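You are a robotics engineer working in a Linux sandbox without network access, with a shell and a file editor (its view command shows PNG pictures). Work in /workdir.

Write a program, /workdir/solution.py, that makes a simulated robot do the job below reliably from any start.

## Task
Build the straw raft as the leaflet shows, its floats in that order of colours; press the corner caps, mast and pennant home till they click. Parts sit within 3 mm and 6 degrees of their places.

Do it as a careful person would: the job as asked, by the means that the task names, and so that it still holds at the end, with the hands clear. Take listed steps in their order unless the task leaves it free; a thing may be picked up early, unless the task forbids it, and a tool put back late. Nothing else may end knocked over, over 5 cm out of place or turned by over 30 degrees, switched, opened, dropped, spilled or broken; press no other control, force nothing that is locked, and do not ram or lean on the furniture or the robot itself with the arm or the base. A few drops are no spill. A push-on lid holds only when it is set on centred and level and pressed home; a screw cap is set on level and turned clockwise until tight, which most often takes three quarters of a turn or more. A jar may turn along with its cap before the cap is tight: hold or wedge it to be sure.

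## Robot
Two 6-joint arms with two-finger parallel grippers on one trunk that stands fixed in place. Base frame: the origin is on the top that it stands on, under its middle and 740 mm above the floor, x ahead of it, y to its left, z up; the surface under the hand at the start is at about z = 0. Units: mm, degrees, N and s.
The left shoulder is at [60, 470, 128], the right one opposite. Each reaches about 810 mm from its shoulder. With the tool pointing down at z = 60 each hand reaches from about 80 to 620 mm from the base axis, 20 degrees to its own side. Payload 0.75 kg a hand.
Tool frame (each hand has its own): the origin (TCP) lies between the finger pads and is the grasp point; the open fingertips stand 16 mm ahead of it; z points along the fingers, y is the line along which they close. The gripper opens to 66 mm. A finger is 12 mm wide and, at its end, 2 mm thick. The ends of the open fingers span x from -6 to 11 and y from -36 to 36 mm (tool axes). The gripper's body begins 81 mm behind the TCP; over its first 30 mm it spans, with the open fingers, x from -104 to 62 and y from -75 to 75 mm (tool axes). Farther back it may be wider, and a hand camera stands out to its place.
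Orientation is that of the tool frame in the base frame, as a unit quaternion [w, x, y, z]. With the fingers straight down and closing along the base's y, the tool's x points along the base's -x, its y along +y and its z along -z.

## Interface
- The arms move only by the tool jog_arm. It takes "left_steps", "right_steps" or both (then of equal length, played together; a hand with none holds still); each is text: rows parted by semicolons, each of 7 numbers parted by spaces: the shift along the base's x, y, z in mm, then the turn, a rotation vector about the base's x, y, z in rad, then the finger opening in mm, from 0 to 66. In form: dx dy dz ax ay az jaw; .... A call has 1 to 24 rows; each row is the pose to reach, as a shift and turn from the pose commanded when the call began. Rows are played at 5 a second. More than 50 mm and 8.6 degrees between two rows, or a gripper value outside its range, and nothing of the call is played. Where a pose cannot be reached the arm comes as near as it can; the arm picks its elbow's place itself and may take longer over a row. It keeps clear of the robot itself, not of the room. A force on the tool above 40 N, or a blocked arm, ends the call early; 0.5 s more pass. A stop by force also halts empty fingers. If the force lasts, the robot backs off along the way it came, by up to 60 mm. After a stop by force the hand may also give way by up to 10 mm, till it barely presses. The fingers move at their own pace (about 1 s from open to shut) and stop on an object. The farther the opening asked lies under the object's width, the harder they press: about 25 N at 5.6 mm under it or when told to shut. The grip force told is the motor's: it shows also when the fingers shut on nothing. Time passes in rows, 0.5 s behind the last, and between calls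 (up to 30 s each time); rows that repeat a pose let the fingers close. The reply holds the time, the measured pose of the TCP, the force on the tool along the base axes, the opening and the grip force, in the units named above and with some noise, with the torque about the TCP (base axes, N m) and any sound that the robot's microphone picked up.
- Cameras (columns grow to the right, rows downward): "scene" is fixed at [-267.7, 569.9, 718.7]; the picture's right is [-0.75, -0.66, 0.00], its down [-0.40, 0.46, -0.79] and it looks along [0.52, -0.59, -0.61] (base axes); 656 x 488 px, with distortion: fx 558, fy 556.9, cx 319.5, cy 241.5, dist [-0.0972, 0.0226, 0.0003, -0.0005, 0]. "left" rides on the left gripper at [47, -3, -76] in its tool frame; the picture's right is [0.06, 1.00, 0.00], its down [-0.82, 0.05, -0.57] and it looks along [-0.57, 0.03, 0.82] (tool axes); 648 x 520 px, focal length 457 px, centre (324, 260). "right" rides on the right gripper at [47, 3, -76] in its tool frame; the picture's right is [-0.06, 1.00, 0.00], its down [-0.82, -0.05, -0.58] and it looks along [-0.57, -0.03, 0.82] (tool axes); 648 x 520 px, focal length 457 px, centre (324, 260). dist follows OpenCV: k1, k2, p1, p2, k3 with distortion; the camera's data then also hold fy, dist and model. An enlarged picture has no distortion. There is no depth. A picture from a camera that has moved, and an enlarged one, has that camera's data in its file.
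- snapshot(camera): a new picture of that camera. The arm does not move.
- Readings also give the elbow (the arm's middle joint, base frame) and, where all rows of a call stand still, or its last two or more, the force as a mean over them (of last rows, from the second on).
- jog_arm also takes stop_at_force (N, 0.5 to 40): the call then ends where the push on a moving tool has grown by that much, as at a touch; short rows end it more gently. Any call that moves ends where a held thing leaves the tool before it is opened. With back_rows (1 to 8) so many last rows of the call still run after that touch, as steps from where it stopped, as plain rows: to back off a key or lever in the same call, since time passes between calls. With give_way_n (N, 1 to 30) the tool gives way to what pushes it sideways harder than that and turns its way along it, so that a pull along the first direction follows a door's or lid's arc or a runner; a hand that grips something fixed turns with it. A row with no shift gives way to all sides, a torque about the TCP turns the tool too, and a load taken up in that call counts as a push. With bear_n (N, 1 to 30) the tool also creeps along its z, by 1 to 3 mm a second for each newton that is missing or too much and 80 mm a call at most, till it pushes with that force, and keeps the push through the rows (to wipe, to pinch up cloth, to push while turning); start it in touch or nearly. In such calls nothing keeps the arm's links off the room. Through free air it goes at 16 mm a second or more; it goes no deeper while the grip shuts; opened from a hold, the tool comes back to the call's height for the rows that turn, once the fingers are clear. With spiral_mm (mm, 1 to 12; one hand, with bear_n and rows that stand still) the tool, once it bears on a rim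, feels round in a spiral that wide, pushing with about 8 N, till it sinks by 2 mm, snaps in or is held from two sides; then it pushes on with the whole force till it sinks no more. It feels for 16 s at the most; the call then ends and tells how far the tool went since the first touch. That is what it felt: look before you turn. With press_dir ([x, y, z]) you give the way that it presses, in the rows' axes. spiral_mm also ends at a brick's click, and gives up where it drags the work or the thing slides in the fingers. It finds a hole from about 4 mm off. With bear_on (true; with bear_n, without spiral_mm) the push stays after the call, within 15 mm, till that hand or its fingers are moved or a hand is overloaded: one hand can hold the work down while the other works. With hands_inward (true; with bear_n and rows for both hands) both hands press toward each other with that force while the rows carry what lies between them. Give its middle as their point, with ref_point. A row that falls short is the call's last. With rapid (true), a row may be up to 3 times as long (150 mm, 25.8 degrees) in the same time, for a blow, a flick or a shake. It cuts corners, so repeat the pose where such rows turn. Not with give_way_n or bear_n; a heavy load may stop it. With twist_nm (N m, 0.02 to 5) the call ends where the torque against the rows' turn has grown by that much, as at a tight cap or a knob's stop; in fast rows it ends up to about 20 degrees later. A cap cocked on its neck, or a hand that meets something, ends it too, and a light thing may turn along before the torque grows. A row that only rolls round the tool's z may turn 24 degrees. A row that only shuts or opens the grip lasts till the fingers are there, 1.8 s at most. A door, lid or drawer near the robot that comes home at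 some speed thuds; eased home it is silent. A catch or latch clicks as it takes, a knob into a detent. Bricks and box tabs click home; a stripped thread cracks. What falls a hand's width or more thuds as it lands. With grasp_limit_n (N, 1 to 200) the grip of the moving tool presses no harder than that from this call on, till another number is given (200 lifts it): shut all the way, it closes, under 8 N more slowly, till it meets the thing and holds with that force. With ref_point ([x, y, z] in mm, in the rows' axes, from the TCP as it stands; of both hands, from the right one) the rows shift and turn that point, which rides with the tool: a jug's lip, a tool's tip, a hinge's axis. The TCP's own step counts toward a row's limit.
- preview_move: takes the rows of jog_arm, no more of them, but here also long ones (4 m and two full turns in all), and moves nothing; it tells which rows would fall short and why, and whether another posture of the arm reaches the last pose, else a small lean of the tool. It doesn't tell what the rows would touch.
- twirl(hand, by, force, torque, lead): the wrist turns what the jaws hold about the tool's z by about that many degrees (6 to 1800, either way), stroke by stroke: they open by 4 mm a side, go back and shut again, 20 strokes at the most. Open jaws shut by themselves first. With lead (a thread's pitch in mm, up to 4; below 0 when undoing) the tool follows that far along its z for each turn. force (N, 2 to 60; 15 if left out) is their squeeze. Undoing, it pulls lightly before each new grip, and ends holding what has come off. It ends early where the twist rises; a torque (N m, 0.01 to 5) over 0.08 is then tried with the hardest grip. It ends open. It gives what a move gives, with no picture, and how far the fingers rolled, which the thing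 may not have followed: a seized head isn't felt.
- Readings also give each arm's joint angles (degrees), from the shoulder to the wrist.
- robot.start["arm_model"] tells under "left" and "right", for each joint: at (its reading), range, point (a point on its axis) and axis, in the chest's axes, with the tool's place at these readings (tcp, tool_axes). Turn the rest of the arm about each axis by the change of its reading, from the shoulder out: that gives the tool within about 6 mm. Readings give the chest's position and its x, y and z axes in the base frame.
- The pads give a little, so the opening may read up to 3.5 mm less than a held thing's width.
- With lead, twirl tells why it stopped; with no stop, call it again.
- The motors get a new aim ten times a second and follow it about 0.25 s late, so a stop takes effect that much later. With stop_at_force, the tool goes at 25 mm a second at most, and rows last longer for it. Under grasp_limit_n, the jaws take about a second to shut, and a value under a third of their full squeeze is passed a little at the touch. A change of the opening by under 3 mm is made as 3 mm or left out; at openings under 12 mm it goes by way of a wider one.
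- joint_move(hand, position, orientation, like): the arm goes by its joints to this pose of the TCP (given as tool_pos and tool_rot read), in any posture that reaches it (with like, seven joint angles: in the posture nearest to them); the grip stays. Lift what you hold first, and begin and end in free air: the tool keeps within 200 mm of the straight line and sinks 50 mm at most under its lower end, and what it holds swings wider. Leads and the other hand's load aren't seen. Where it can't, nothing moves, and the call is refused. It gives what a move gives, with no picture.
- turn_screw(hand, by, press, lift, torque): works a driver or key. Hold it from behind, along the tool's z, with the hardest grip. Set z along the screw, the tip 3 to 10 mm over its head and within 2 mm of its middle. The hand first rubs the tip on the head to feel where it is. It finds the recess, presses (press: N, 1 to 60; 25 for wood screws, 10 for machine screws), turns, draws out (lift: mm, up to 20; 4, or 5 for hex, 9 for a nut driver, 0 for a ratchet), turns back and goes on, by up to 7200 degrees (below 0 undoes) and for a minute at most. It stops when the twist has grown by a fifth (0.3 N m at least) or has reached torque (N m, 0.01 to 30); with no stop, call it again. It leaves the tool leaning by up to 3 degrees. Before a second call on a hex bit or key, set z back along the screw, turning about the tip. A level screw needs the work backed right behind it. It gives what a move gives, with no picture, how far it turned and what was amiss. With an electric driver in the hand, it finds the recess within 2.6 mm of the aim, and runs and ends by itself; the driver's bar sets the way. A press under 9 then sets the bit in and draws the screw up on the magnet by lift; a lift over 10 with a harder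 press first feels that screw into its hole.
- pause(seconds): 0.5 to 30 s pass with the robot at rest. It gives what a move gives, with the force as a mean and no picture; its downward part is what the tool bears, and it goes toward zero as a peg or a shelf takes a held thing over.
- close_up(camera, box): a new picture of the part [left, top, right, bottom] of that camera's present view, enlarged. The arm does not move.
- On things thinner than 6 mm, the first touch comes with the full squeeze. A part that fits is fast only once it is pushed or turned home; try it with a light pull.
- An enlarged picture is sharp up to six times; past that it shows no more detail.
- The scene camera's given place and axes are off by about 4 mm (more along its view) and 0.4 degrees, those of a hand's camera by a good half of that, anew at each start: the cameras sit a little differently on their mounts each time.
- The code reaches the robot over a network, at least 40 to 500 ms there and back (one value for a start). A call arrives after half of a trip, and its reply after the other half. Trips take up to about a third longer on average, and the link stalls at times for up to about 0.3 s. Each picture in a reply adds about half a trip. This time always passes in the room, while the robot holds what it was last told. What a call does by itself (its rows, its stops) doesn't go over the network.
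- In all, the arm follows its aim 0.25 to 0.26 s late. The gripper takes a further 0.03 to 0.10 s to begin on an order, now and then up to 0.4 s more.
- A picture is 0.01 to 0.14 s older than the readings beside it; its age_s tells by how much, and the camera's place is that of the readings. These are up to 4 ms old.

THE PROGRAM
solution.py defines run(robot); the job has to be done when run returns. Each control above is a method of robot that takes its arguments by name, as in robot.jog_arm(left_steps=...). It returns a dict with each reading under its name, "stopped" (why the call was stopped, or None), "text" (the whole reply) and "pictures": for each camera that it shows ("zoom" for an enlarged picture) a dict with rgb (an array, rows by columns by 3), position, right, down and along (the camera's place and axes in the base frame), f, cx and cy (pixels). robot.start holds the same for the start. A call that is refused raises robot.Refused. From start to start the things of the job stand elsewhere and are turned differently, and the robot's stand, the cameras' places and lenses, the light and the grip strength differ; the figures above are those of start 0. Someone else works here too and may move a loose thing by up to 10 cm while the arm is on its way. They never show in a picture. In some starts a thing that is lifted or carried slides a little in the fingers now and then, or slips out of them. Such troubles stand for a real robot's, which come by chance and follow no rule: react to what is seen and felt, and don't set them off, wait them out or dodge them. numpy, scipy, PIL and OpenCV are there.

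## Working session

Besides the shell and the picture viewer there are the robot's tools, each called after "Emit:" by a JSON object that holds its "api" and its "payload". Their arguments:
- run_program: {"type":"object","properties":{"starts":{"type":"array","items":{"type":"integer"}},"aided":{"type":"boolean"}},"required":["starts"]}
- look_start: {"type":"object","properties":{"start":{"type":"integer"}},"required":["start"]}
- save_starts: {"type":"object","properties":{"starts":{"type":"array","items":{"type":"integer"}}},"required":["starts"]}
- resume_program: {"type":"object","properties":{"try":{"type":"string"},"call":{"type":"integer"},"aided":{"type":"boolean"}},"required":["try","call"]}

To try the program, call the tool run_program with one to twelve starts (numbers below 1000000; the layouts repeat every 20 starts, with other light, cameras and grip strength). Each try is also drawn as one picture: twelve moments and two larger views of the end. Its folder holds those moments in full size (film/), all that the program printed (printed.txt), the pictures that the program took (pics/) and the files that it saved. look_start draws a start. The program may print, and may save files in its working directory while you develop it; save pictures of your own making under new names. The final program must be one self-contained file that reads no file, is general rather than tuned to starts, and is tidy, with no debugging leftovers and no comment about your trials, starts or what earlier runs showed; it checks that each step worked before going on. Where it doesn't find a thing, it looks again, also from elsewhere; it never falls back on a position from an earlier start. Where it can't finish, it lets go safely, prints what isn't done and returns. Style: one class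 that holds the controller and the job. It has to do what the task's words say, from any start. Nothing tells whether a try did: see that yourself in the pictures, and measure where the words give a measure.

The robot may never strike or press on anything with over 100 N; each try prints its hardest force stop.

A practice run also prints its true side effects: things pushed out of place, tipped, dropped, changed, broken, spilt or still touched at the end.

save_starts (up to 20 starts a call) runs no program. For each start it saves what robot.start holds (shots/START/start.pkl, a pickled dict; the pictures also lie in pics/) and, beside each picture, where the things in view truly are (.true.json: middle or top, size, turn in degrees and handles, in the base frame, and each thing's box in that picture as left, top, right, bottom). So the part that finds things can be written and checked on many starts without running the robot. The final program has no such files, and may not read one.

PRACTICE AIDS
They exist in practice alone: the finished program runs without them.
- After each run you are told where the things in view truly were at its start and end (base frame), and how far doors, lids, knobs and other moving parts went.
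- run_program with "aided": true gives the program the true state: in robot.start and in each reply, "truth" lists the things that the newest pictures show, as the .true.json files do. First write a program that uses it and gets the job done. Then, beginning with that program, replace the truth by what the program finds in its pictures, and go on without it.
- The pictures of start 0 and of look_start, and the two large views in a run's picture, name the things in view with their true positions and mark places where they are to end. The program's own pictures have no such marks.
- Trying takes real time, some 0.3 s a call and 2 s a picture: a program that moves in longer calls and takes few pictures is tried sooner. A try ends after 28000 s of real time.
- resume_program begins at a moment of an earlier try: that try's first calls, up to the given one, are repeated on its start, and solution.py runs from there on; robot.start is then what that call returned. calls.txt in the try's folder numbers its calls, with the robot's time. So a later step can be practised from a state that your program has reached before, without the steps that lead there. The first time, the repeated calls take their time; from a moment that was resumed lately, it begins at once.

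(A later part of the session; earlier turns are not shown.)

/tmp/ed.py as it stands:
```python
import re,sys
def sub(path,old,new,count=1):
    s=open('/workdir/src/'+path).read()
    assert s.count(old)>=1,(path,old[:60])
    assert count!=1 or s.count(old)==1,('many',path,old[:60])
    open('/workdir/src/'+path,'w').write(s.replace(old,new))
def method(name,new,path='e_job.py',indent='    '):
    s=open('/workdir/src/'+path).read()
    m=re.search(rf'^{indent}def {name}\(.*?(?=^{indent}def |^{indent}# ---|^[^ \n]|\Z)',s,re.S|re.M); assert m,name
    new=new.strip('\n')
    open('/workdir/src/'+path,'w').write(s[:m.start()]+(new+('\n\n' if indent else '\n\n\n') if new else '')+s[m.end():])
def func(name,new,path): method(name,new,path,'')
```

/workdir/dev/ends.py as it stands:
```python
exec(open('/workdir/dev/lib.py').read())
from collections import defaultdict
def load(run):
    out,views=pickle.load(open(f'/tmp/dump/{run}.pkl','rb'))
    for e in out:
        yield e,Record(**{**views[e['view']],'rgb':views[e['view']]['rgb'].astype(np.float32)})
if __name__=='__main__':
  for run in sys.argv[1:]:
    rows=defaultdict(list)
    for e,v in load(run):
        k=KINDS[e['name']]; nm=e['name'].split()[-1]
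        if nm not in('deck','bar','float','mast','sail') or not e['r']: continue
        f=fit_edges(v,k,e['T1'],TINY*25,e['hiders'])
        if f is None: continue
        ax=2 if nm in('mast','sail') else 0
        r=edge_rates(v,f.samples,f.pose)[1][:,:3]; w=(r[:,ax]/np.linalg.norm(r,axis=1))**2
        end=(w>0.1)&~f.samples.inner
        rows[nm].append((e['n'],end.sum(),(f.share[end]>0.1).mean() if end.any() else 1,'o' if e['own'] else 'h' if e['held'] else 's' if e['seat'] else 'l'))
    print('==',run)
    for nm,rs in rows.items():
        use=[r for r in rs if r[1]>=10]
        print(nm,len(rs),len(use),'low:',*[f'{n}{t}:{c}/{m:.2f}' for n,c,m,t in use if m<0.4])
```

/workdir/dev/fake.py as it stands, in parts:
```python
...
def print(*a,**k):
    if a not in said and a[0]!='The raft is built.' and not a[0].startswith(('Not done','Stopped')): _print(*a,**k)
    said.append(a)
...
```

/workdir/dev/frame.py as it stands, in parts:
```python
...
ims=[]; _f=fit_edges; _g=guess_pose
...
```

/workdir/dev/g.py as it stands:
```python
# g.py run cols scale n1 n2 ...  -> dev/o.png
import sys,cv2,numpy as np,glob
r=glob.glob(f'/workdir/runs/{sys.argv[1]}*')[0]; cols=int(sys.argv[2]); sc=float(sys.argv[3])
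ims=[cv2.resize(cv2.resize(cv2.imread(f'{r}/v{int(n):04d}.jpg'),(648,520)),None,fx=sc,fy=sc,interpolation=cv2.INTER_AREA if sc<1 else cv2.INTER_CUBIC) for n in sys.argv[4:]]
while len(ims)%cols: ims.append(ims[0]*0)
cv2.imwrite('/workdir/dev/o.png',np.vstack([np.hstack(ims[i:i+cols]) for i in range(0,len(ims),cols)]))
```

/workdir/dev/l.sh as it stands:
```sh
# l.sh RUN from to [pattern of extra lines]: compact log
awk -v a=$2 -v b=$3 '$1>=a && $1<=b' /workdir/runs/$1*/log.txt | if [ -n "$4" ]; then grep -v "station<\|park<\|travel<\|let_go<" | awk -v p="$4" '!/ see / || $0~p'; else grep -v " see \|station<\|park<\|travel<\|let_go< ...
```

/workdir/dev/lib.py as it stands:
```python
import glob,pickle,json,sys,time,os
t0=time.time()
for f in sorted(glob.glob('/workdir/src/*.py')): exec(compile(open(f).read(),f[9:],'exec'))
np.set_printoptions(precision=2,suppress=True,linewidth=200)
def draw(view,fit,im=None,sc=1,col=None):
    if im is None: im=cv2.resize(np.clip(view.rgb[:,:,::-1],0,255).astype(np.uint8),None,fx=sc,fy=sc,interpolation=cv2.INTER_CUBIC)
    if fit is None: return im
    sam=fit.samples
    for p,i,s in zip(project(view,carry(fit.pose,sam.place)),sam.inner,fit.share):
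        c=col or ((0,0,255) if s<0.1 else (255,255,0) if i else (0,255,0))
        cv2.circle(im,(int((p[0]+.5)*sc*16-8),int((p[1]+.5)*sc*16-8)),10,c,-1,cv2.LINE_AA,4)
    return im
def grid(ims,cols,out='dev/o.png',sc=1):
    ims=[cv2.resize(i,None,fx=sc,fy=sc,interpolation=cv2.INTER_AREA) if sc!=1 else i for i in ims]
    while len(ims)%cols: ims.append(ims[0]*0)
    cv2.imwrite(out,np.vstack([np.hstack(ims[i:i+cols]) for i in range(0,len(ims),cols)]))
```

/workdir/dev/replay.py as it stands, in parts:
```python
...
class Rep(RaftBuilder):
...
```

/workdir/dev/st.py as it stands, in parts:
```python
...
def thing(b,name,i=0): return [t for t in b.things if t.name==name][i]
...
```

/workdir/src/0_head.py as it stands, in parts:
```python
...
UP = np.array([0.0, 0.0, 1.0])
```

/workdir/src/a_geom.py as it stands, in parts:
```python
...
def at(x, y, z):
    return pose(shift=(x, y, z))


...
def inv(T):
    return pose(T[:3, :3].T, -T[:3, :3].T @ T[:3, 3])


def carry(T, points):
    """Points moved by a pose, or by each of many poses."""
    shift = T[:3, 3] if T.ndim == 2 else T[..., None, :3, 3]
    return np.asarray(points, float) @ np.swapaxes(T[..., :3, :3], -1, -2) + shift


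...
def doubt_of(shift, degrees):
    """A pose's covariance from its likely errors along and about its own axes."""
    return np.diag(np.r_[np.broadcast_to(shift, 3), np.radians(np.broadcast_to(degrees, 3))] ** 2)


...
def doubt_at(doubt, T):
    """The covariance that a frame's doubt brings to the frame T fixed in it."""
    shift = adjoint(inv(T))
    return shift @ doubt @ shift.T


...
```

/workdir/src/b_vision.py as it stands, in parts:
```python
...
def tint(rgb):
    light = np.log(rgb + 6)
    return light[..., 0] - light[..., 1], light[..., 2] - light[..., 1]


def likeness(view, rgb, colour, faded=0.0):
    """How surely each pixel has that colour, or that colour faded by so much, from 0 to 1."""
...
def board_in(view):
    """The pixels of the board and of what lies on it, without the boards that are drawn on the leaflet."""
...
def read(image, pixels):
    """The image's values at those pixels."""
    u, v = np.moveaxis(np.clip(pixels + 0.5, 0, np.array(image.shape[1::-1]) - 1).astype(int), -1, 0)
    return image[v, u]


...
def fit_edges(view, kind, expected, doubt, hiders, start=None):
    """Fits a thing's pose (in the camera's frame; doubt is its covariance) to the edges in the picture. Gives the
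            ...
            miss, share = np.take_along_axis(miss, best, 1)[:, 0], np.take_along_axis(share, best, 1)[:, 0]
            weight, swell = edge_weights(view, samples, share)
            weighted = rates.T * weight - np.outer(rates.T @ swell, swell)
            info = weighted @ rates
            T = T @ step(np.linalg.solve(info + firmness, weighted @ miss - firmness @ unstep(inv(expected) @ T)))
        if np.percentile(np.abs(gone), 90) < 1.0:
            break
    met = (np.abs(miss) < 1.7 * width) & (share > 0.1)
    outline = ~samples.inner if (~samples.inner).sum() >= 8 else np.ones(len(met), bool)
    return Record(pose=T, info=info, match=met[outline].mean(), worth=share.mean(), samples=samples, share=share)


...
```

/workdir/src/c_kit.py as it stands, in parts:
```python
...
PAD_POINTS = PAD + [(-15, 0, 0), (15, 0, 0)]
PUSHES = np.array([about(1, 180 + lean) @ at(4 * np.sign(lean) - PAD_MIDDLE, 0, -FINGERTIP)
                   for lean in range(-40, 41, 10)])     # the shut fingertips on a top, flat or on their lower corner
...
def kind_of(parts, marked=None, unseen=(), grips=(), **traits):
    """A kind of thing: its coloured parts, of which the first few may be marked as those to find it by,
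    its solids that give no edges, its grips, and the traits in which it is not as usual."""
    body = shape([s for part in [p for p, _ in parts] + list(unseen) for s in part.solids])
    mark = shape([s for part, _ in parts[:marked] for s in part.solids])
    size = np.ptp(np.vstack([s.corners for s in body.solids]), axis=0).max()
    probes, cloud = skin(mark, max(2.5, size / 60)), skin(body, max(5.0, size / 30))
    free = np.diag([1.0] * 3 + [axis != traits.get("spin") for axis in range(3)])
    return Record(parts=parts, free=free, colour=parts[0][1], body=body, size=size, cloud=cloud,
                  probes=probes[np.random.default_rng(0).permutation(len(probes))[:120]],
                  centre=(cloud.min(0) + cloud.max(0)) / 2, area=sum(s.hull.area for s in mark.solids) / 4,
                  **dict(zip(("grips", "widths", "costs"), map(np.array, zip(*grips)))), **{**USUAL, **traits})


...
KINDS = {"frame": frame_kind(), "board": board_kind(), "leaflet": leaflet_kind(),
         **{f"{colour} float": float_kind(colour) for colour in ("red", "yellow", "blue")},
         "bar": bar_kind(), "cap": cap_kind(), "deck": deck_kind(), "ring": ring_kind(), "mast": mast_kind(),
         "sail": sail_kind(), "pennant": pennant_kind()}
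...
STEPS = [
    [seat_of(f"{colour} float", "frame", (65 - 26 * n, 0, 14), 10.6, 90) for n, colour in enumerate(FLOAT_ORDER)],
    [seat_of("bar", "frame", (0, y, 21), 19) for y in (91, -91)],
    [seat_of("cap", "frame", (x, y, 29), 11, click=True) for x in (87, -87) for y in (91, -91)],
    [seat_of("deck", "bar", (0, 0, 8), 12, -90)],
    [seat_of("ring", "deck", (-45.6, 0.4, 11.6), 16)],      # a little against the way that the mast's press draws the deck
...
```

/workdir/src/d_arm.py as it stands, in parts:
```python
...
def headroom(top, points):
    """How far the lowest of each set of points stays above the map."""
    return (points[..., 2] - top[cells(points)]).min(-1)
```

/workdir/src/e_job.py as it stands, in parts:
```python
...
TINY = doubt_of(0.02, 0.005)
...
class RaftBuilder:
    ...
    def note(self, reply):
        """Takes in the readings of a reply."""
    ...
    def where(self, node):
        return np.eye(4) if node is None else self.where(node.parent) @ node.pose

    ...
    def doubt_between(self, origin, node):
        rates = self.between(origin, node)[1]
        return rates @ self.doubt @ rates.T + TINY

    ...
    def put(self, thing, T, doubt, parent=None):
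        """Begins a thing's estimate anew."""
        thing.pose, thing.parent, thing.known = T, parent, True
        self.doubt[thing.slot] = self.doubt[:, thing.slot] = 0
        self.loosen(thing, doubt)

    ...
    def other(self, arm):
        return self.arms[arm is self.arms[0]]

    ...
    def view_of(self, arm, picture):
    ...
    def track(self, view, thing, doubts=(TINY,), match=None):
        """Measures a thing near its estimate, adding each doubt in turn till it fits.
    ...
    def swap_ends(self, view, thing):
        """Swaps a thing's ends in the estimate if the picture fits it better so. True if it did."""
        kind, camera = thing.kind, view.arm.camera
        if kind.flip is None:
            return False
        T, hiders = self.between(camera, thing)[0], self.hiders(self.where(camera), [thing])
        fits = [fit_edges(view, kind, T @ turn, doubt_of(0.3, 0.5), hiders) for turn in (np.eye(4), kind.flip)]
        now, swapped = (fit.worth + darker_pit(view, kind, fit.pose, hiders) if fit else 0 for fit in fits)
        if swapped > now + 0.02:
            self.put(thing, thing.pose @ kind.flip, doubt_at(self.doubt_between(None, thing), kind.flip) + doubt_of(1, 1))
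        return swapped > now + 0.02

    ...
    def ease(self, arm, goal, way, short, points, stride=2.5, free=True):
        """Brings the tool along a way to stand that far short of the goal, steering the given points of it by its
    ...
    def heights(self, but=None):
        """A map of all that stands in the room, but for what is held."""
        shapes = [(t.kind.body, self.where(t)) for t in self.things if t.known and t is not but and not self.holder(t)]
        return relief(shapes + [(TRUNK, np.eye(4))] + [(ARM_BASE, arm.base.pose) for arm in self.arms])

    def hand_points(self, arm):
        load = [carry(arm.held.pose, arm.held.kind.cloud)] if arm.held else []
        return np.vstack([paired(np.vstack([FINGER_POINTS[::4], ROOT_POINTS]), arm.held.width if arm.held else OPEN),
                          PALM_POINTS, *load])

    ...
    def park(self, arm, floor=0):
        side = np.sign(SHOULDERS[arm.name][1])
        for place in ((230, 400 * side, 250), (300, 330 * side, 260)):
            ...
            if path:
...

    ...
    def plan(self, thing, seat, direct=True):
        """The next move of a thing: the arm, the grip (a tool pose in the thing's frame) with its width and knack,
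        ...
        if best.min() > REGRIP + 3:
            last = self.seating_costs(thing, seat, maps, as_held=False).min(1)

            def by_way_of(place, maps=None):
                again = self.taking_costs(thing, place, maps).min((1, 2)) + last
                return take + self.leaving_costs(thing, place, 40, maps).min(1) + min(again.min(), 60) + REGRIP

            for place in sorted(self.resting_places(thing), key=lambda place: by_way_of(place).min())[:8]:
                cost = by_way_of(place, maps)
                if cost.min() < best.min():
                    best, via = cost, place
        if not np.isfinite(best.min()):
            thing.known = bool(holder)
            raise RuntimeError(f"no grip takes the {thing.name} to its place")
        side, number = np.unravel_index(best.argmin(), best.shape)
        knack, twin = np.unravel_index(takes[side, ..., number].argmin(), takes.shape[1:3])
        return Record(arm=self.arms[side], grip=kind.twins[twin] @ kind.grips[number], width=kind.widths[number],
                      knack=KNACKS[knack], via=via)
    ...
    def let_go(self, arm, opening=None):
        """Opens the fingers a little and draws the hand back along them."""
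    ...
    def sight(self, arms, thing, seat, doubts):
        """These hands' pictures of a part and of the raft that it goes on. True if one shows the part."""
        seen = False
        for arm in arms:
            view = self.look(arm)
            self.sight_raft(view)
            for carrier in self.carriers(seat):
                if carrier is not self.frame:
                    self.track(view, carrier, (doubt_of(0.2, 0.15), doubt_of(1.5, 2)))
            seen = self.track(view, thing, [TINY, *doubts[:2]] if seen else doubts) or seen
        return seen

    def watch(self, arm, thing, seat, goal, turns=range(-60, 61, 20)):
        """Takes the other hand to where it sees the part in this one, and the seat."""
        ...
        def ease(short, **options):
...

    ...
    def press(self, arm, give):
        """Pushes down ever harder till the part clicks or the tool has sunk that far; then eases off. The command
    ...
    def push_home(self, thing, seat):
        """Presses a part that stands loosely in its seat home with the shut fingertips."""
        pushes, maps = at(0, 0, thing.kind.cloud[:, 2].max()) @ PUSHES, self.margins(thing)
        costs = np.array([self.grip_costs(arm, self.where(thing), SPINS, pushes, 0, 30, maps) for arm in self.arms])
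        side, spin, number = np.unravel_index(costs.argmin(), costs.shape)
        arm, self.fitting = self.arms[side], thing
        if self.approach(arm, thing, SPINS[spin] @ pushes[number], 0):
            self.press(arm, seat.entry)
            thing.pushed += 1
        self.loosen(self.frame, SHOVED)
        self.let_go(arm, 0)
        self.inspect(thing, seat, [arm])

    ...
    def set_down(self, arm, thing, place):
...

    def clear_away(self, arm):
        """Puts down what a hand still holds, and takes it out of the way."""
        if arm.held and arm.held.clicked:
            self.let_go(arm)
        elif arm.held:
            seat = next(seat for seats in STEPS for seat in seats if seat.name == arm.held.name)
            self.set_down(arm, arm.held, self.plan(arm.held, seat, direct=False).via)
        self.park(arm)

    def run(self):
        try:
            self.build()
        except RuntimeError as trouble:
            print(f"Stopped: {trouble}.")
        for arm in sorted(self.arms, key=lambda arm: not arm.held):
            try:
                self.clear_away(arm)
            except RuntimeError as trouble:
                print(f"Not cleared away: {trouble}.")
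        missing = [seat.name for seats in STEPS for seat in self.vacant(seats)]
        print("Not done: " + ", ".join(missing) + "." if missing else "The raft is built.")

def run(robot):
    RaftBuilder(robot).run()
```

```bash
cd /workdir && python3 - <<'E'
exec(open('dev/ed.py').read())
sub('b_vision.py','''    outline = ~samples.inner if (~samples.inner).sum() >= 8 else np.ones(len(met), bool)
    return Record(pose=T, info=info, match=met[outline].mean(), worth=share.mean(), samples=samples, share=share)
''','''    # The sides of a long thing fit however far it is slid along them, so its ends have to match on their own.
    ends = np.linalg.norm(rates[:, :3] * kind.long, axis=1) > 0.3 * np.linalg.norm(rates[:, :3], axis=1)
    match = min(matched(met, samples.inner), matched(met[ends], samples.inner[ends]) + 0.3)
    return Record(pose=T, info=info, match=match, worth=share.mean(), samples=samples, share=share)


def matched(met, inner):
    """The share of the outline's samples that met an edge; where it is short, of all; 1 if they are too few."""
    return met[~inner].mean() if (~inner).sum() >= 10 else met.mean() if len(met) >= 10 else 1.0
''')
sub('c_kit.py','''size=size, cloud=cloud,
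''','''size=size, cloud=cloud,
                  long=np.ptp(cloud, axis=0) > 140,
''')
sub('e_job.py','''            self.put(thing, thing.pose @ kind.flip, doubt_at(self.doubt_between(None, thing), kind.flip) + doubt_of(1, 1))
''','''            doubt = doubt_at(self.doubt_between(thing.parent, thing), kind.flip) + doubt_of(1, 1)
            self.put(thing, thing.pose @ kind.flip, doubt, thing.parent)
''')
sub('e_job.py','''            seen = self.track(view, thing, [TINY, *doubts[:2]] if seen else doubts) or seen
''','''            seen = self.track(view, thing, [TINY, *doubts[:2]] if seen else doubts) or seen
            if seen and thing.name == "deck" and self.other(arm).held is thing and self.swap_ends(view, thing):
                raise RuntimeError("the deck is held the other way round")
''')
sub('e_job.py','''                cost = by_way_of(place, maps)
''','''                cost = np.minimum(by_way_of(place, maps), by_way_of(place) + (100 if holder else np.inf))
''')
sub('e_job.py','''at(0, 0, thing.kind.cloud[:, 2].max()) @ PUSHES''','''at(0, 0, thing.kind.cloud[:, 2].max() + 3) @ PUSHES''')
sub('e_job.py','''            self.press(arm, seat.entry)
''','''            self.press(arm, seat.entry + 3)
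''')
method('clear_away','''
    def clear_away(self, arm):
        """Puts down what a hand still holds, in a free place or else where it is, and takes the hand away."""
        if arm.held and not arm.held.clicked:
            seat = next(seat for seats in STEPS for seat in seats if seat.name == arm.held.name)
            try:
                self.set_down(arm, arm.held, self.plan(arm.held, seat, direct=False).via)
            except RuntimeError as trouble:
                print(f"No free place: {trouble}.")
        if arm.held and not arm.held.clicked:
            drop = headroom(self.heights(), carry(self.where(arm.tool), self.hand_points(arm)))
            self.ease(arm, at(0, 0, -drop) @ self.where(arm.tool), UP, 0, PAD_POINTS)
        if arm.held:
            self.let_go(arm)
        self.park(arm)
''')
sub('e_job.py','''else "The raft is built.")

def run''','''else "The raft is built.")


def run''')
E
sed -n 1,200p src/a_geom.py | grep -n "def skin" -A14; cat dev/all.sh; python3 dev/build.py; cat > dev/t26.py <<'E'
__name__='x'; exec(open('/workdir/dev/ends.py').read())
print({n:k.long.astype(int).tolist() for n,k in KINDS.items()})
for run in sys.argv[1:]:
    o=[]
    for e,v in load(run):
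        k=KINDS[e['name']]
        if not e['r']: continue
        ok=None
        for d in e['doubts']:
            f=fit_edges(v,k,e['T'],e['doubt']+d,e['hiders'])
            if f is None: break
            ok=f.match>k.match
            if ok: break
        far=ok and np.linalg.norm((inv(e['T1'])@f.pose)[:3,3])
        if not ok or far>1.5: o.append(f"{e['n']}{e['name'][:3]}{'o' if e['own'] else 'h' if e['held'] else 's' if e['seat'] else 'l'}"+(f'>{far:.0f}' if ok else ''))
    print(run,*o)
E
python3 dev/t26.py 023_start51 023_start41 & python3 dev/t26.py 023_start48 023_start54 022_start42 | tail -3; wait
```

```text
196:def skin(part, spacing):
197-    """Points on the shape's surface, about that far apart."""
198-    points = []
199-    for s in part.solids:
200-        for a, b, c in s.corners[s.hull.simplices]:
cd /workdir; (python3 dev/fake.py 0 1 2 3 4 5 6 7 8 9 > /tmp/f1.txt 2>&1 & python3 dev/fake.py 10 11 12 13 14 15 16 17 18 19 > /tmp/f2.txt 2>&1; wait); cat /tmp/f1.txt /tmp/f2.txt | cut -c1-200 | sed 's/Trying again: //; s/  */ /g'
2000 lines
{'frame': [1, 1, 0], 'board': [1, 1, 0], 'leaflet': [1, 1, 1], 'red float': [1, 0, 0], 'yellow float': [1, 0, 0], 'blue float': [1, 0, 0], 'bar': [1, 0, 0], 'cap': [0, 0, 0], 'deck': [1, 0, 0], 'ring': [0, 0, 0], 'mast': [0, 0, 1], 'sail': [0, 0, 0], 'pennant': [0, 0, 0]}
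023_start51 27decl 29decl 31decl 634decl>2 651dech>4 655dech>4 685decl>18 686decl 704dech>14 705deco>3 713dech>2 738dech>12 739deco 752dech>17 775dech>2 776deco>10 787dech>15
023_start41 40decl 617decl 619decl>15 638deco 657deco 686deco>11
023_start48 7barl 32barl>2
023_start54 724decs
022_start42 684reds 684blus 687reds 687blus 687yels 1028mass
```

Emit:
{"api": "run_program", "payload": {"starts": [51,41,56,58,55,44]}}

```text
start 51: the program ran to its end; ended at 1094 s after 1032 calls; force stops 0; side effects: none; picture: runs/024_start51/film.png
truly, at the start (base frame, mm): red float middle [295.0, 350.0, 23.0], turned -90.0 degrees; yellow float middle [381.0, 350.0, 23.0], turned -90.0 degrees; blue float middle [252.0, 350.0, 23.0], turned -90.0 degrees; blue float middle [424.0, 350.0, 23.0], turned -90.0 degrees; yellow float middle [467.0, 350.0, 23.0], turned -90.0 degrees; red float middle [338.0, 350.0, 23.0], turned -90.0 degrees; green clamp bar middle [385.0, -55.0, 27.0], turned -90.0 degrees; green clamp bar middle [396.0, -131.0, 27.0], turned 67.0 degrees; brown deck middle [276.0, -305.0, 11.0], turned -7.0 degrees; orange life ring middle [97.0, -187.0, 6.0], turned 163.0 degrees; striped sail middle [435.0, -230.0, 54.0], turned 0.0 degrees; black corner cap middle [518.0, 294.0, 9.0], turned -91.0 degrees; black corner cap middle [517.0, 193.0, 9.0], turned 179.0 degrees; black corner cap middle [212.0, -53.0, 9.0], turned 144.0 degrees; black corner cap middle [170.0, -125.0, 9.0], turned 129.0 degrees; purple mast middle [340.0, -235.0, 84.0], turned -90.0 degrees
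truly, at the end (base frame, mm): red float middle [315.0, 101.0, 23.0], turned -90.0 degrees; yellow float middle [419.0, 100.0, 23.0], turned -90.0 degrees; blue float middle [393.0, 100.0, 23.0], turned -90.0 degrees; blue float middle [367.0, 100.0, 23.0], turned -90.0 degrees; yellow float middle [341.0, 100.0, 23.0], turned -90.0 degrees; red float middle [445.0, 100.0, 23.0], turned -90.0 degrees; green clamp bar middle [380.0, 191.0, 40.0], turned 90.0 degrees; green clamp bar middle [379.0, 9.0, 40.0], turned 90.0 degrees; brown deck middle [379.0, 99.0, 49.0], turned -90.0 degrees; orange life ring middle [380.0, 143.0, 49.0], turned -124.0 degrees; striped sail middle [378.0, 73.0, 125.0], turned 90.0 degrees; black corner cap middle [467.0, 9.0, 47.0], turned -128.0 degrees; black corner cap middle [467.0, 191.0, 47.0], turned -31.0 degrees; black corner cap middle [293.0, 191.0, 47.0], turned 101.0 degrees; black corner cap middle [293.0, 9.0, 47.0], turned 110.0 degrees; purple mast middle [379.0, 74.0, 119.0], turned -37.0 degrees
813 the mast caught 15 mm above its seat. | 945 the sail sits 1.8 mm and 10 degrees off. | 1032 The raft is built. | cpu 56

start 41: the program ran to its end; ended at 927 s after 871 calls; force stops 0; side effects: none; picture: runs/024_start41/film.png
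truly, at the start (base frame, mm): red float middle [195.0, 250.0, 23.0], turned -90.0 degrees; yellow float middle [281.0, 250.0, 23.0], turned -90.0 degrees; blue float middle [152.0, 250.0, 23.0], turned -90.0 degrees; blue float middle [324.0, 250.0, 23.0], turned -90.0 degrees; yellow float middle [367.0, 250.0, 23.0], turned -90.0 degrees; red float middle [238.0, 250.0, 23.0], turned -90.0 degrees; green clamp bar middle [125.0, -172.0, 19.0], turned -92.0 degrees; green clamp bar middle [285.0, -205.0, 27.0], turned -90.0 degrees; brown deck middle [300.0, -429.0, 11.0], turned 19.0 degrees; orange life ring middle [77.0, 133.0, 6.0], turned 166.0 degrees; striped sail middle [335.0, -330.0, 54.0], turned 0.0 degrees; black corner cap middle [97.0, -225.0, 9.0], turned 32.0 degrees; black corner cap middle [63.0, -284.0, 9.0], turned 131.0 degrees; black corner cap middle [66.0, -134.0, 9.0], turned 127.0 degrees; black corner cap middle [156.0, -317.0, 18.0], turned -167.0 degrees; purple mast middle [240.0, -335.0, 84.0], turned -90.0 degrees
truly, at the end (base frame, mm): red float middle [345.0, 2.0, 23.0], turned -90.0 degrees; yellow float middle [320.0, 1.0, 23.0], turned -90.0 degrees; blue float middle [293.0, 2.0, 23.0], turned -90.0 degrees; blue float middle [268.0, 1.0, 23.0], turned -90.0 degrees; yellow float middle [241.0, 2.0, 23.0], turned -89.0 degrees; red float middle [216.0, 1.0, 23.0], turned -89.0 degrees; green clamp bar middle [279.0, 92.0, 40.0], turned -90.0 degrees; green clamp bar middle [280.0, -90.0, 40.0], turned -90.0 degrees; brown deck middle [279.0, 1.0, 49.0], turned -90.0 degrees; orange life ring middle [279.0, 45.0, 49.0], turned 168.0 degrees; striped sail middle [280.0, -24.0, 125.0], turned 91.0 degrees; black corner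 cap middle [193.0, 91.0, 47.0], turned 44.0 degrees; black corner cap middle [194.0, -91.0, 47.0], turned 109.0 degrees; black corner cap middle [367.0, 93.0, 47.0], turned 141.0 degrees; black corner cap middle [368.0, -89.0, 47.0], turned -142.0 degrees; purple mast middle [279.0, -24.0, 119.0], turned 136.0 degrees
871 The raft is built. | cpu 66

start 56: the program ran to its end; ended at 1275 s after 917 calls; force stops 0; side effects: none; picture: runs/024_start56/film.png
truly, at the start (base frame, mm): red float middle [195.0, 250.0, 23.0], turned -90.0 degrees; yellow float middle [281.0, 250.0, 23.0], turned -90.0 degrees; blue float middle [152.0, 250.0, 23.0], turned -90.0 degrees; blue float middle [324.0, 250.0, 23.0], turned -90.0 degrees; yellow float middle [367.0, 250.0, 23.0], turned -90.0 degrees; red float middle [238.0, 250.0, 23.0], turned -90.0 degrees; green clamp bar middle [285.0, -155.0, 27.0], turned -90.0 degrees; green clamp bar middle [60.0, -198.0, 15.0], turned -86.0 degrees; brown deck middle [285.0, -268.0, 28.0], turned 0.0 degrees; orange life ring middle [152.0, -160.0, 15.0], turned -90.0 degrees; striped sail middle [335.0, -330.0, 54.0], turned 0.0 degrees; black corner cap middle [93.0, 4.0, 9.0], turned 52.0 degrees; black corner cap middle [101.0, -62.0, 9.0], turned 150.0 degrees; black corner cap middle [133.0, 81.0, 18.0], turned 120.0 degrees; purple mast middle [240.0, -335.0, 84.0], turned -90.0 degrees; pink pennant middle [150.0, -254.0, 21.0], turned -90.0 degrees
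truly, at the end (base frame, mm): red float middle [345.0, 3.0, 23.0], turned -90.0 degrees; yellow float middle [319.0, 3.0, 23.0], turned -90.0 degrees; blue float middle [293.0, 4.0, 23.0], turned 90.0 degrees; blue float middle [267.0, 3.0, 23.0], turned -90.0 degrees; yellow float middle [241.0, 3.0, 23.0], turned -90.0 degrees; red float middle [215.0, 4.0, 23.0], turned -90.0 degrees; green clamp bar middle [280.0, -89.0, 40.0], turned -90.0 degrees; green clamp bar middle [279.0, 93.0, 40.0], turned 90.0 degrees; brown deck middle [279.0, 2.0, 49.0], turned -90.0 degrees; orange life ring middle [279.0, 46.0, 49.0], turned -90.0 degrees; striped sail middle [279.0, -24.0, 125.0], turned 91.0 degrees; black corner cap middle [193.0, 94.0, 47.0], turned -13.0 degrees; black corner cap middle [193.0, -88.0, 47.0], turned -135.0 degrees; black corner cap middle [367.0, -88.0, 47.0], turned 25.0 degrees; black corner cap middle [367.0, 94.0, 47.0], turned 141.0 degrees; purple mast middle [279.0, -23.0, 119.0], turned 141.0 degrees
832 the sail caught 113 mm above its seat. | 917 The raft is built. | cpu 73

start 58: the program ran to its end; ended at 1302 s after 1109 calls; force stops 0; side effects: none; picture: runs/024_start58/film.png
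truly, at the start (base frame, mm): red float middle [295.0, 350.0, 23.0], turned -90.0 degrees; yellow float middle [381.0, 350.0, 23.0], turned -90.0 degrees; blue float middle [252.0, 350.0, 23.0], turned -90.0 degrees; blue float middle [424.0, 350.0, 23.0], turned -90.0 degrees; yellow float middle [467.0, 350.0, 23.0], turned -90.0 degrees; red float middle [338.0, 350.0, 23.0], turned -90.0 degrees; green clamp bar middle [302.0, -294.0, 10.0], turned 98.0 degrees; green clamp bar middle [367.0, -53.0, 27.0], turned 77.0 degrees; brown deck middle [385.0, -168.0, 28.0], turned 0.0 degrees; orange life ring middle [233.0, -83.0, 15.0], turned -80.0 degrees; striped sail middle [435.0, -230.0, 54.0], turned 0.0 degrees; black corner cap middle [259.0, 219.0, 18.0], turned 135.0 degrees; black corner cap middle [197.0, 59.0, 9.0], turned 102.0 degrees; black corner cap middle [207.0, 150.0, 9.0], turned -88.0 degrees; black corner cap middle [154.0, -166.0, 9.0], turned 180.0 degrees; purple mast middle [340.0, -235.0, 84.0], turned -90.0 degrees
truly, at the end (base frame, mm): red float middle [310.0, 99.0, 23.0], turned -90.0 degrees; yellow float middle [414.0, 100.0, 23.0], turned -90.0 degrees; blue float middle [388.0, 99.0, 23.0], turned -90.0 degrees; blue float middle [362.0, 99.0, 23.0], turned -90.0 degrees; yellow float middle [336.0, 99.0, 23.0], turned -90.0 degrees; red float middle [440.0, 100.0, 23.0], turned -90.0 degrees; green clamp bar middle [375.0, 7.0, 40.0], turned 90.0 degrees; green clamp bar middle [374.0, 189.0, 40.0], turned 90.0 degrees; brown deck middle [374.0, 98.0, 49.0], turned -90.0 degrees; orange life ring middle [374.0, 142.0, 49.0], turned -52.0 degrees; striped sail middle [374.0, 73.0, 125.0], turned 87.0 degrees; black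 corner cap middle [287.0, 189.0, 47.0], turned 123.0 degrees; black corner cap middle [461.0, 191.0, 47.0], turned 144.0 degrees; black corner cap middle [463.0, 9.0, 47.0], turned -101.0 degrees; black corner cap middle [289.0, 7.0, 47.0], turned 173.0 degrees; purple mast middle [374.0, 73.0, 119.0], turned -39.0 degrees
517 no grip takes the cap to its place. | 585 the cap has not clicked. | 592 the cap has not clicked. | 677 the cap has not clicked. | 797 the cap has not clicked. | 1109 The raft is built. | cpu 74

start 55: the program ran to its end; ended at 1063 s after 1001 calls; force stops 0; side effects: none; picture: runs/024_start55/film.png
truly, at the start (base frame, mm): red float middle [295.0, 250.0, 23.0], turned -90.0 degrees; yellow float middle [381.0, 250.0, 23.0], turned -90.0 degrees; blue float middle [252.0, 250.0, 23.0], turned -90.0 degrees; blue float middle [424.0, 250.0, 23.0], turned -90.0 degrees; yellow float middle [467.0, 250.0, 23.0], turned -90.0 degrees; red float middle [338.0, 250.0, 23.0], turned -90.0 degrees; green clamp bar middle [200.0, -334.0, 17.0], turned 87.0 degrees; green clamp bar middle [339.0, -168.0, 27.0], turned -66.0 degrees; brown deck middle [385.0, -268.0, 28.0], turned 0.0 degrees; striped sail middle [435.0, -330.0, 54.0], turned 0.0 degrees; black corner cap middle [212.0, -25.0, 9.0], turned -73.0 degrees; black corner cap middle [203.0, 80.0, 9.0], turned 64.0 degrees; black corner cap middle [178.0, 248.0, 9.0], turned 24.0 degrees; purple mast middle [340.0, -335.0, 84.0], turned -90.0 degrees; pink pennant middle [250.0, -255.0, 21.0], turned -90.0 degrees; white raft frame middle [380.0, 0.0, 29.0], turned -90.0 degrees
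truly, at the end (base frame, mm): red float middle [313.0, -2.0, 23.0], turned -91.0 degrees; yellow float middle [339.0, -2.0, 23.0], turned -90.0 degrees; blue float middle [365.0, -1.0, 23.0], turned -90.0 degrees; blue float middle [391.0, -2.0, 23.0], turned -90.0 degrees; yellow float middle [416.0, -2.0, 23.0], turned -90.0 degrees; red float middle [443.0, -2.0, 23.0], turned -91.0 degrees; green clamp bar middle [376.0, -94.0, 40.0], turned 90.0 degrees; green clamp bar middle [378.0, 88.0, 40.0], turned -90.0 degrees; brown deck middle [376.0, -3.0, 49.0], turned -90.0 degrees; orange life ring middle [377.0, 41.0, 49.0], turned 110.0 degrees; striped sail middle [377.0, -28.0, 125.0], turned 89.0 degrees; black corner cap middle [464.0, -94.0, 47.0], turned -67.0 degrees; black corner cap middle [465.0, 88.0, 47.0], turned 95.0 degrees; black corner cap middle [291.0, 89.0, 47.0], turned 19.0 degrees; black corner cap middle [290.0, -93.0, 47.0], turned -99.0 degrees; purple mast middle [376.0, -28.0, 119.0], turned -89.0 degrees
746 the deck caught 11 mm above its seat. | 1001 The raft is built. | cpu 78

start 44: the program ran to its end; ended at 18 s after 12 calls; force stops 0; side effects: none; picture: runs/024_start44/film.png
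truly, at the start (base frame, mm): red float middle [295.0, 250.0, 23.0], turned -90.0 degrees; yellow float middle [381.0, 250.0, 23.0], turned -90.0 degrees; blue float middle [252.0, 250.0, 23.0], turned -90.0 degrees; blue float middle [424.0, 250.0, 23.0], turned -90.0 degrees; yellow float middle [467.0, 250.0, 23.0], turned -90.0 degrees; red float middle [338.0, 250.0, 23.0], turned -90.0 degrees; green clamp bar middle [385.0, -155.0, 27.0], turned -90.0 degrees; green clamp bar middle [364.0, -418.0, 10.0], turned -73.0 degrees; brown deck middle [385.0, -268.0, 28.0], turned 0.0 degrees; orange life ring middle [39.0, -154.0, 6.0], turned 60.0 degrees; striped sail middle [435.0, -330.0, 54.0], turned 0.0 degrees; black corner cap middle [157.0, -161.0, 9.0], turned -39.0 degrees; black corner cap middle [190.0, 12.0, 9.0], turned 87.0 degrees; black corner cap middle [425.0, -216.0, 18.0], turned 27.0 degrees; purple mast middle [340.0, -335.0, 84.0], turned -90.0 degrees; pink pennant middle [250.0, -255.0, 21.0], turned -90.0 degrees
truly, at the end (base frame, mm): red float middle [295.0, 250.0, 23.0], turned -90.0 degrees; yellow float middle [381.0, 250.0, 23.0], turned -90.0 degrees; blue float middle [252.0, 250.0, 23.0], turned -90.0 degrees; blue float middle [424.0, 250.0, 23.0], turned -90.0 degrees; yellow float middle [467.0, 250.0, 23.0], turned -90.0 degrees; red float middle [338.0, 250.0, 23.0], turned -90.0 degrees; green clamp bar middle [385.0, -155.0, 27.0], turned -90.0 degrees; green clamp bar middle [364.0, -418.0, 10.0], turned -73.0 degrees; brown deck middle [385.0, -268.0, 28.0], turned 0.0 degrees; orange life ring middle [39.0, -154.0, 6.0], turned 60.0 degrees; striped sail middle [435.0, -330.0, 54.0], turned 0.0 degrees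; black corner cap middle [157.0, -161.0, 9.0], turned -39.0 degrees; black corner cap middle [190.0, 12.0, 9.0], turned 87.0 degrees; black corner cap middle [425.0, -216.0, 18.0], turned 27.0 degrees; black corner cap middle [155.0, 166.0, 9.0], turned -10.0 degrees; purple mast middle [340.0, -335.0, 84.0], turned -90.0 degrees
10 Stopped: the frame was not found. | 12 Not done: red float, yellow float, blue float, blue float, yellow float, red float, bar, bar, cap, cap, cap, cap, deck, ring, mast, sail, pennant. | cpu 5
```

```bash
cd /workdir; cat runs/024_start44/log.txt | sed 's/  */ /g' | cut -c1-170 | head -24; ls runs/024_start44/*.jpg | xargs -n1 basename | tr '\n' ' '; cat dev/frame.py; python3 dev/g.py 024_start44 3 0.7 $(ls runs/024_start44/v*.jpg | sed 's/.*v0*\([0-9][0-9]*\).jpg/\1/' | head -6)
```

```text
 0 0 see l0 hand n233 m0.98 d[-2.7 -0.7 6.7][ 0.1 0.1 -0.1] sd2.5>[0.1 0.1 0.3][0.2 0.2 0.1]
 0 0 see r1000 hand n230 m0.99 d[-0.9 2.2 -0.3][-0.1 0.2 -0.2] sd2.5>[0.1 0.1 0.3][0.2 0.2 0.1]
 1 3 park<0 right tcp[ 227 -402 256] lean15 w66.1 f[4 2 6]
 2 5 station<1 left -> True tcp[188 124 318] lean3 w66.1 f[ 4 -12 6]
 3 5 station<3 left -> False tcp[188 124 318] lean3 w66.1 f[ 4 -12 6]
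 4 7 park<3 right tcp[ 232 -399 247] lean14 w66.1 f[ 2 -2 5]
 4 7 station<4 left -> False tcp[188 124 318] lean3 w66.1 f[ 4 -10 5]
 5 9 station<4 left -> True tcp[110 230 317] lean3 w66.1 f[ 1 -8 6]
 7 11 station<6 left -> True tcp[207 78 254] lean17 w66.1 f[-3 8 -4]
 9 14 station<8 left -> True tcp[274 199 277] lean4 w66.1 f[ 7 -8 4]
 10 14 calibrate<0 -> ERR the frame was not found 
 10 14 SAID Stopped: the frame was not found.
 11 17 park<10 left tcp[226 402 252] lean15 w66.1 f[ 4 -2 5]
 12 18 park<11 right tcp[ 228 -401 254] lean16 w66.1 f[ 0 -1 -6]
 12 18 SAID Not done: red float, yellow float, blue float, blue float, yellow float, red float, bar, bar, cap, cap, cap, cap, deck, ring, mast, sail, pennant.
v0000.jpg v0003.jpg v0006.jpg v0008.jpg v0010.jpg v1000.jpg exec(open('/workdir/dev/replay.py').read().split("if __name__")[0])
ims=[]; _f=fit_edges; _g=guess_pose
for run in sys.argv[1:]:
    rec=load(run); b=Rep(Record(start=rec[0][2]))
    for arm in b.arms:
        view=b.view_of(arm,rec[0][2]['pictures'][arm.name])
        kind=kind_of([(joined(*[moved(T,part) for part,T in b.fingers(arm,arm.width)]),"black")])
        fit=fit_edges(view,kind,inv(arm.camera.pose),b.doubt_between(arm.camera,arm.tool),()); b.absorb(arm.camera,arm.tool,fit.pose,fit.info*.3)
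    for n,(name,k,r) in enumerate(rec[:16]):
        if name=='snapshot':
            arm=b.arms[k['camera']=='right']; v=b.view_of(arm,r['pictures'][arm.name]); out=[]
            def fit_edges(*a,**k):
                f=_f(*a,**k); out.append(f and f'm{f.match:.2f}'); f and len(out)<3 and ims.append(draw(v,f)[::-1,::-1]); return f
            def guess_pose(*a):
                g=_g(*a); out.append(f'cover{g[1]:.2f}'); return g
            t0=time.time(); o=b.find(v,b.frame); fit_edges=_f; cam=b.where(arm.camera)
            print(run,n,arm.name,out,o and (unstep(inv(o.pose)@cam@o.fit.pose)*[1,1,1,57,57,57]).round(1),f'{time.time()-t0:.1f}s')
        elif name!='close_up': b.note(r)
ims and grid(ims[:6],3,sc=.66)
```

View /workdir/dev/o.png

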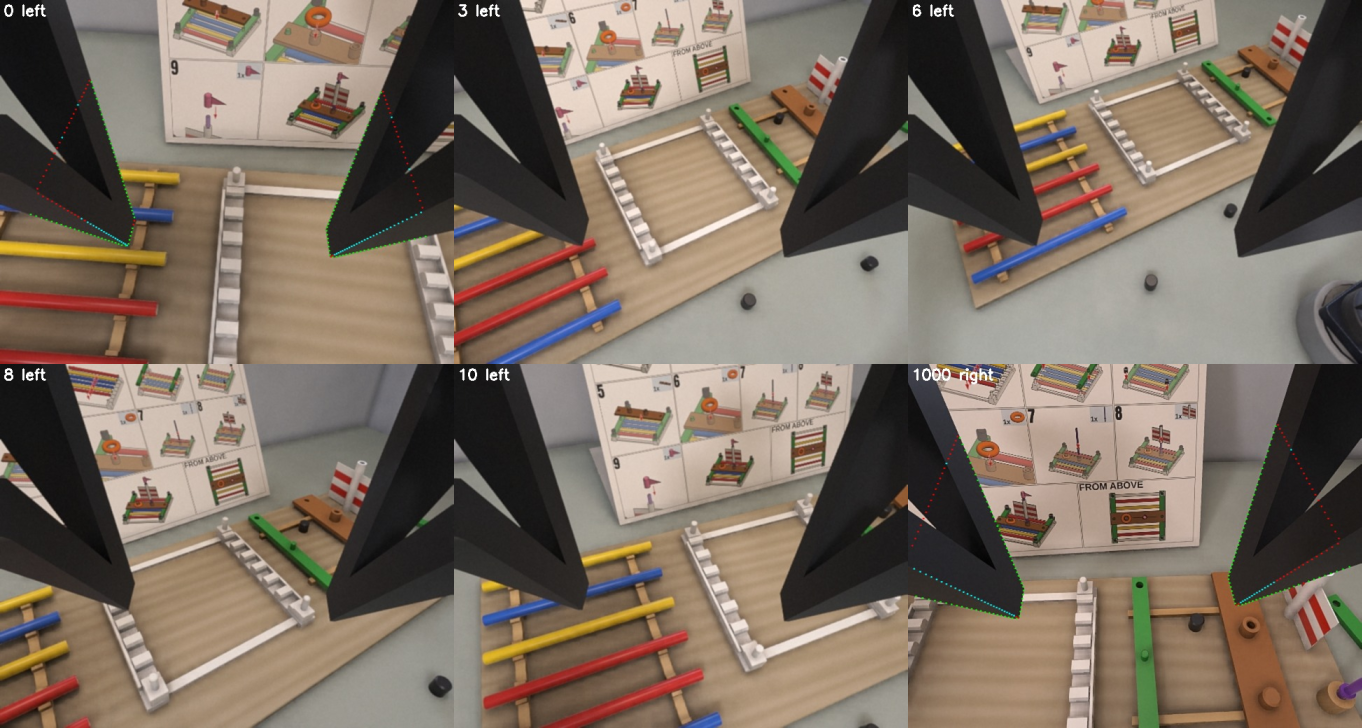

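```bash
cd /workdir && W=250 bash dev/l.sh 024_start58 515 830 | grep "press\|ERR\|push_home\|snap\|grasp\|misfit" | cut -c1-230
```

```text
545 grasp<531 left cap k0 tcp[209 155 23] lean20 w15.1 f[ 0 -1 7]
580 press 64.5F6 64.1F12 64.0F14 63.4F16 63.3F19 63.1F22 61.6F23 57.0F22 57.1F16 57.1F13 57.2F10 57.3F7 57.5F5 57.8F3
585 insert<546 left cap -> ERR the cap has not clicked tcp[455 34 100] lean20 w65.8 f[ 12 -13 -2]
592 push_home<585 cap cap -> ERR the cap has not clicked 
614 !! heard: snap
619 press 75.5F1 75.3F3 74.5F10 74.4F12 74.3F15 74.2F17 74.2F18 74.1F22 73.8F26 73.9F20 74.1F15 74.2F14 74.4F9 74.8F9
623 misfit cap [-0. 0. -0.] 0.0
623 push_home<592 cap cap 
641 grasp<627 left cap k0 tcp[261 222 32] lean2 w15.1 f[ 0 -1 7]
672 press 63.8F5 63.0F17 61.6F20 58.1F21 54.7F25 54.7F16 54.9F8
677 insert<642 left cap -> ERR the cap has not clicked tcp[294 201 108] lean1 w66.0 f[ 2 -3 -4]
691 grasp<677 left cap k0 tcp[295 198 62] lean9 w15.1 f[-2 2 3]
721 !! heard: snap
723 press 62.6F8 61.8F15 59.3F18 56.3F21 56.0F11 56.0F5
728 misfit cap [ 0. -0. 0.] 0.0
745 grasp<728 right cap k0 tcp[ 164 -162 23] lean11 w14.8 f[0 2 7]
792 press 62.5F4 61.2F11 61.0F15 61.0F18 60.8F19 58.8F22 54.1F21 54.1F15 54.1F11 54.1F6 54.4F5 54.7F3
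797 insert<746 right cap -> ERR the cap has not clicked tcp[287 9 109] lean12 w65.8 f[ 3 6 -3]
816 !! heard: snap
820 press 79.0F5 75.3F11 75.3F13 75.3F17 75.3F21 74.3F24 74.3F17 74.3F12 74.3F10 74.3F4
824 misfit cap [0. 0. 0.] 0.0
824 push_home<797 cap cap 
```

```bash
cd /workdir && python3 dev/frame.py 024_start44; cat > dev/t27.py <<'E'
exec(open('/workdir/dev/replay.py').read().split("if __name__")[0])
rec=load(sys.argv[1]); b=Rep(Record(start=rec[0][2])); ims=[]
for arm in b.arms: v=b.view_of(arm,rec[0][2]['pictures'][arm.name]); print(v.wood)
for n,(name,k,r) in enumerate(rec[:7]):
    if name=='snapshot':
        arm=b.arms[k['camera']=='right']; v=b.view_of(arm,r['pictures'][arm.name]); print(n,v.wood,tint(v.wood))
        for im in (likeness(v,v.rgb,'wood'),likeness(v,v.rgb,'white'),board_in(v)): ims.append(np.repeat(im[::-1,::-1,None]*255.,3,2).astype(np.uint8))
        f=v.rgb[::-1,::-1]
        if n==3:
            for nm,(x,y) in dict(wood=(340,250),wood2=(420,300),frame=(380,330),leaf=(130,160),table=(450,480)).items(): c=np.median(f[y-1:y+2,x-1:x+2],axis=(0,1)); print(nm,c,np.round(tint(c),2))
    elif name!='close_up': b.note(r)
grid(ims,3,sc=.55)
E
python3 dev/t27.py 024_start44
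```

```text
024_start44 3 left ['cover0.88'] None 0.1s
024_start44 6 left ['cover0.86'] None 0.1s
024_start44 8 left ['cover0.80'] None 0.1s
024_start44 10 left ['cover0.64'] None 0.1s
[134.97 111.93  88.84]
[146.91 120.44  95.45]
3 [160.9  134.76 106.03] (np.float32(0.17033386), np.float32(-0.2282753))
wood [185.45 157.3  125.71] [ 0.16 -0.21]
wood2 [249.06 235.5  225.72] [ 0.05 -0.04]
frame [167.34 143.52 116.64] [ 0.15 -0.2 ]
leaf [37.11 34.62 33.61] [ 0.06 -0.03]
table [170.3  168.94 159.92] [ 0.01 -0.05]
6 [158.87 133.46 104.82] (np.float32(0.16735554), np.float32(-0.2299037))
```

View /workdir/dev/o.png

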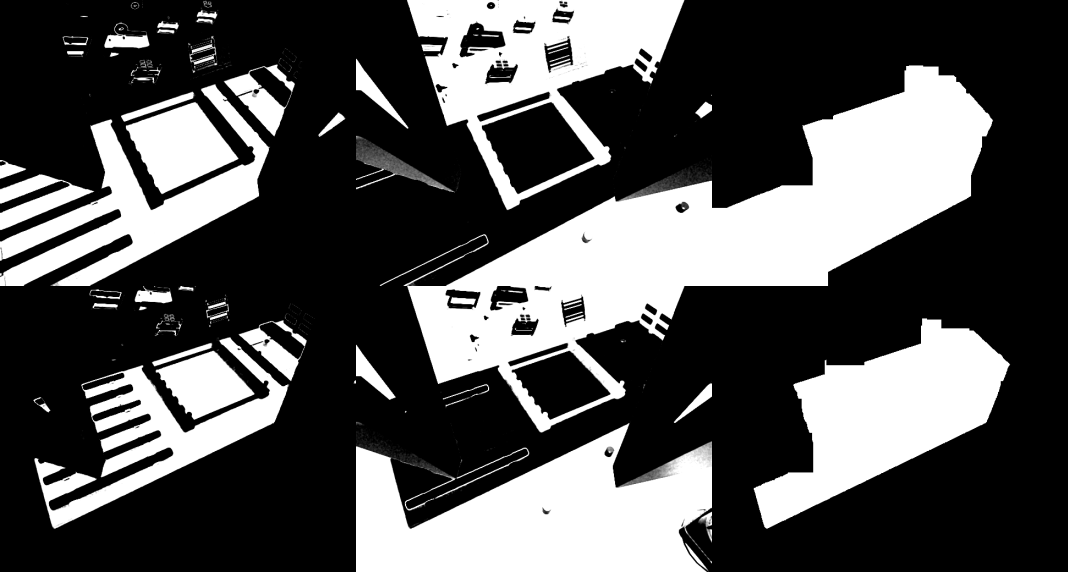

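```bash
cd /workdir && grep -n "def blocked" -A24 src/a_geom.py; grep -ah "see [lr]1\?0\+ hand" runs/02*/log.txt | sed 's/.*hand n[0-9]* //; s/ sd.*//; s/\]\[.*//' | awk '{print}' | sed 's/m[0-9.]* d\[//' | tr '\n' ';' | sed 's/  */ /g' | cut -c1-900
```

```text
209:def blocked(part, eye, points, far=1.0):
210-    """Which sight lines from the eye meet the shape before far times the way to their point."""
211-    rays, middles = points - eye, part.centres - eye
212-    passing = (middles ** 2).sum(1) - part.radii ** 2 < np.maximum(unit(rays) @ middles.T, 0) ** 2
213-    hit = np.zeros(len(points), bool)
214-    for number in np.flatnonzero(passing.any(0)):
215-        planes, near = part.solids[number].planes, passing[:, number] & ~hit
216-        rate = rays[near] @ planes[:, :3].T
217-        cross = -(planes[:, :3] @ eye + planes[:, 3]) / np.where(rate == 0, 1e-12, rate)
218-        hit[near] = np.where(rate < 0, cross, 0).max(1) < np.where(rate >= 0, cross, far).min(1)
219-    return hit
220-
221-
222-def contours(part, eye):
223-    """Points of the shape's edges as seen from the eye: place, tangent, the way out of the body,
224-    the way off its surface, and whether both faces are seen."""
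225-    place, tangent, a, b = part.edges.transpose(1, 0, 2)
226-    sight = unit(eye - place)
227-    face_a, face_b = (a * sight).sum(1), (b * sight).sum(1)
228-    seen = np.maximum(face_a, face_b) > 0.08
229-    crease = np.minimum(face_a, face_b) > 0.08
230-    off = unit(a + b + 0.2 * sight)
231-    centre, axis, radius, slope = part.rings[:, :3], part.rings[:, 3:6], part.rings[:, 6], part.rings[:, 7]
232-    height = ((eye - centre) * axis).sum(1)
233-    level = eye - centre - height[:, None] * axis
 1.2 -1.1 0.4; 2.2 -0.1 -1.8;-1.6 2.5 3.6;-0.2 -0.3 1.1;-1.1 0.7 3.3;-2.2 0.9 2.1; 0.2 1.3 -2.2; 0.4 2.4 -1.8; 0.3 -0.1 -0.9; 0.7 -0.7 -0.6;-1.6 1.2 -1.5;0.9 0.8 1.8; 3.2 -4. -2.2;-3.4 2.8 4.7;-1.6 -0.1 2.2; 1.6 -2.7 -0.9; 1.7 -0.6 1.2;-0.6 1.4 0.1;1.1 0.4 1.9;-0.8 -0.1 -1.2; 1. -0.1 0.3;-4.3 -0.2 4.6; 3.3 0.2 -6.1; 2.6 -1.6 -4.1;1.1 1.8 0.8; 2.2 -0.8 -0.7;-0.6 -0.1 2.1;0.3 0.5 0.8; 0.2 0.3 -1.2;-2. 0.1 3.7; 1. 1. -1.1;-2.7 3. 3. ; 1.7 -0.6 1.2;-0.6 1.4 0.1;-2.7 -0.7 6.7;-0.9 2.2 -0.3;-0.6 -0.1 2.1;0.3 0.5 0.7;-3. -0.4 1.7; 0.1 -0.6 -0.4;-5.4 -0.8 -0.2;-1.2 1. 2.3; 0.7 0.1 -0.5;-0.3 0.1 2.1;
```

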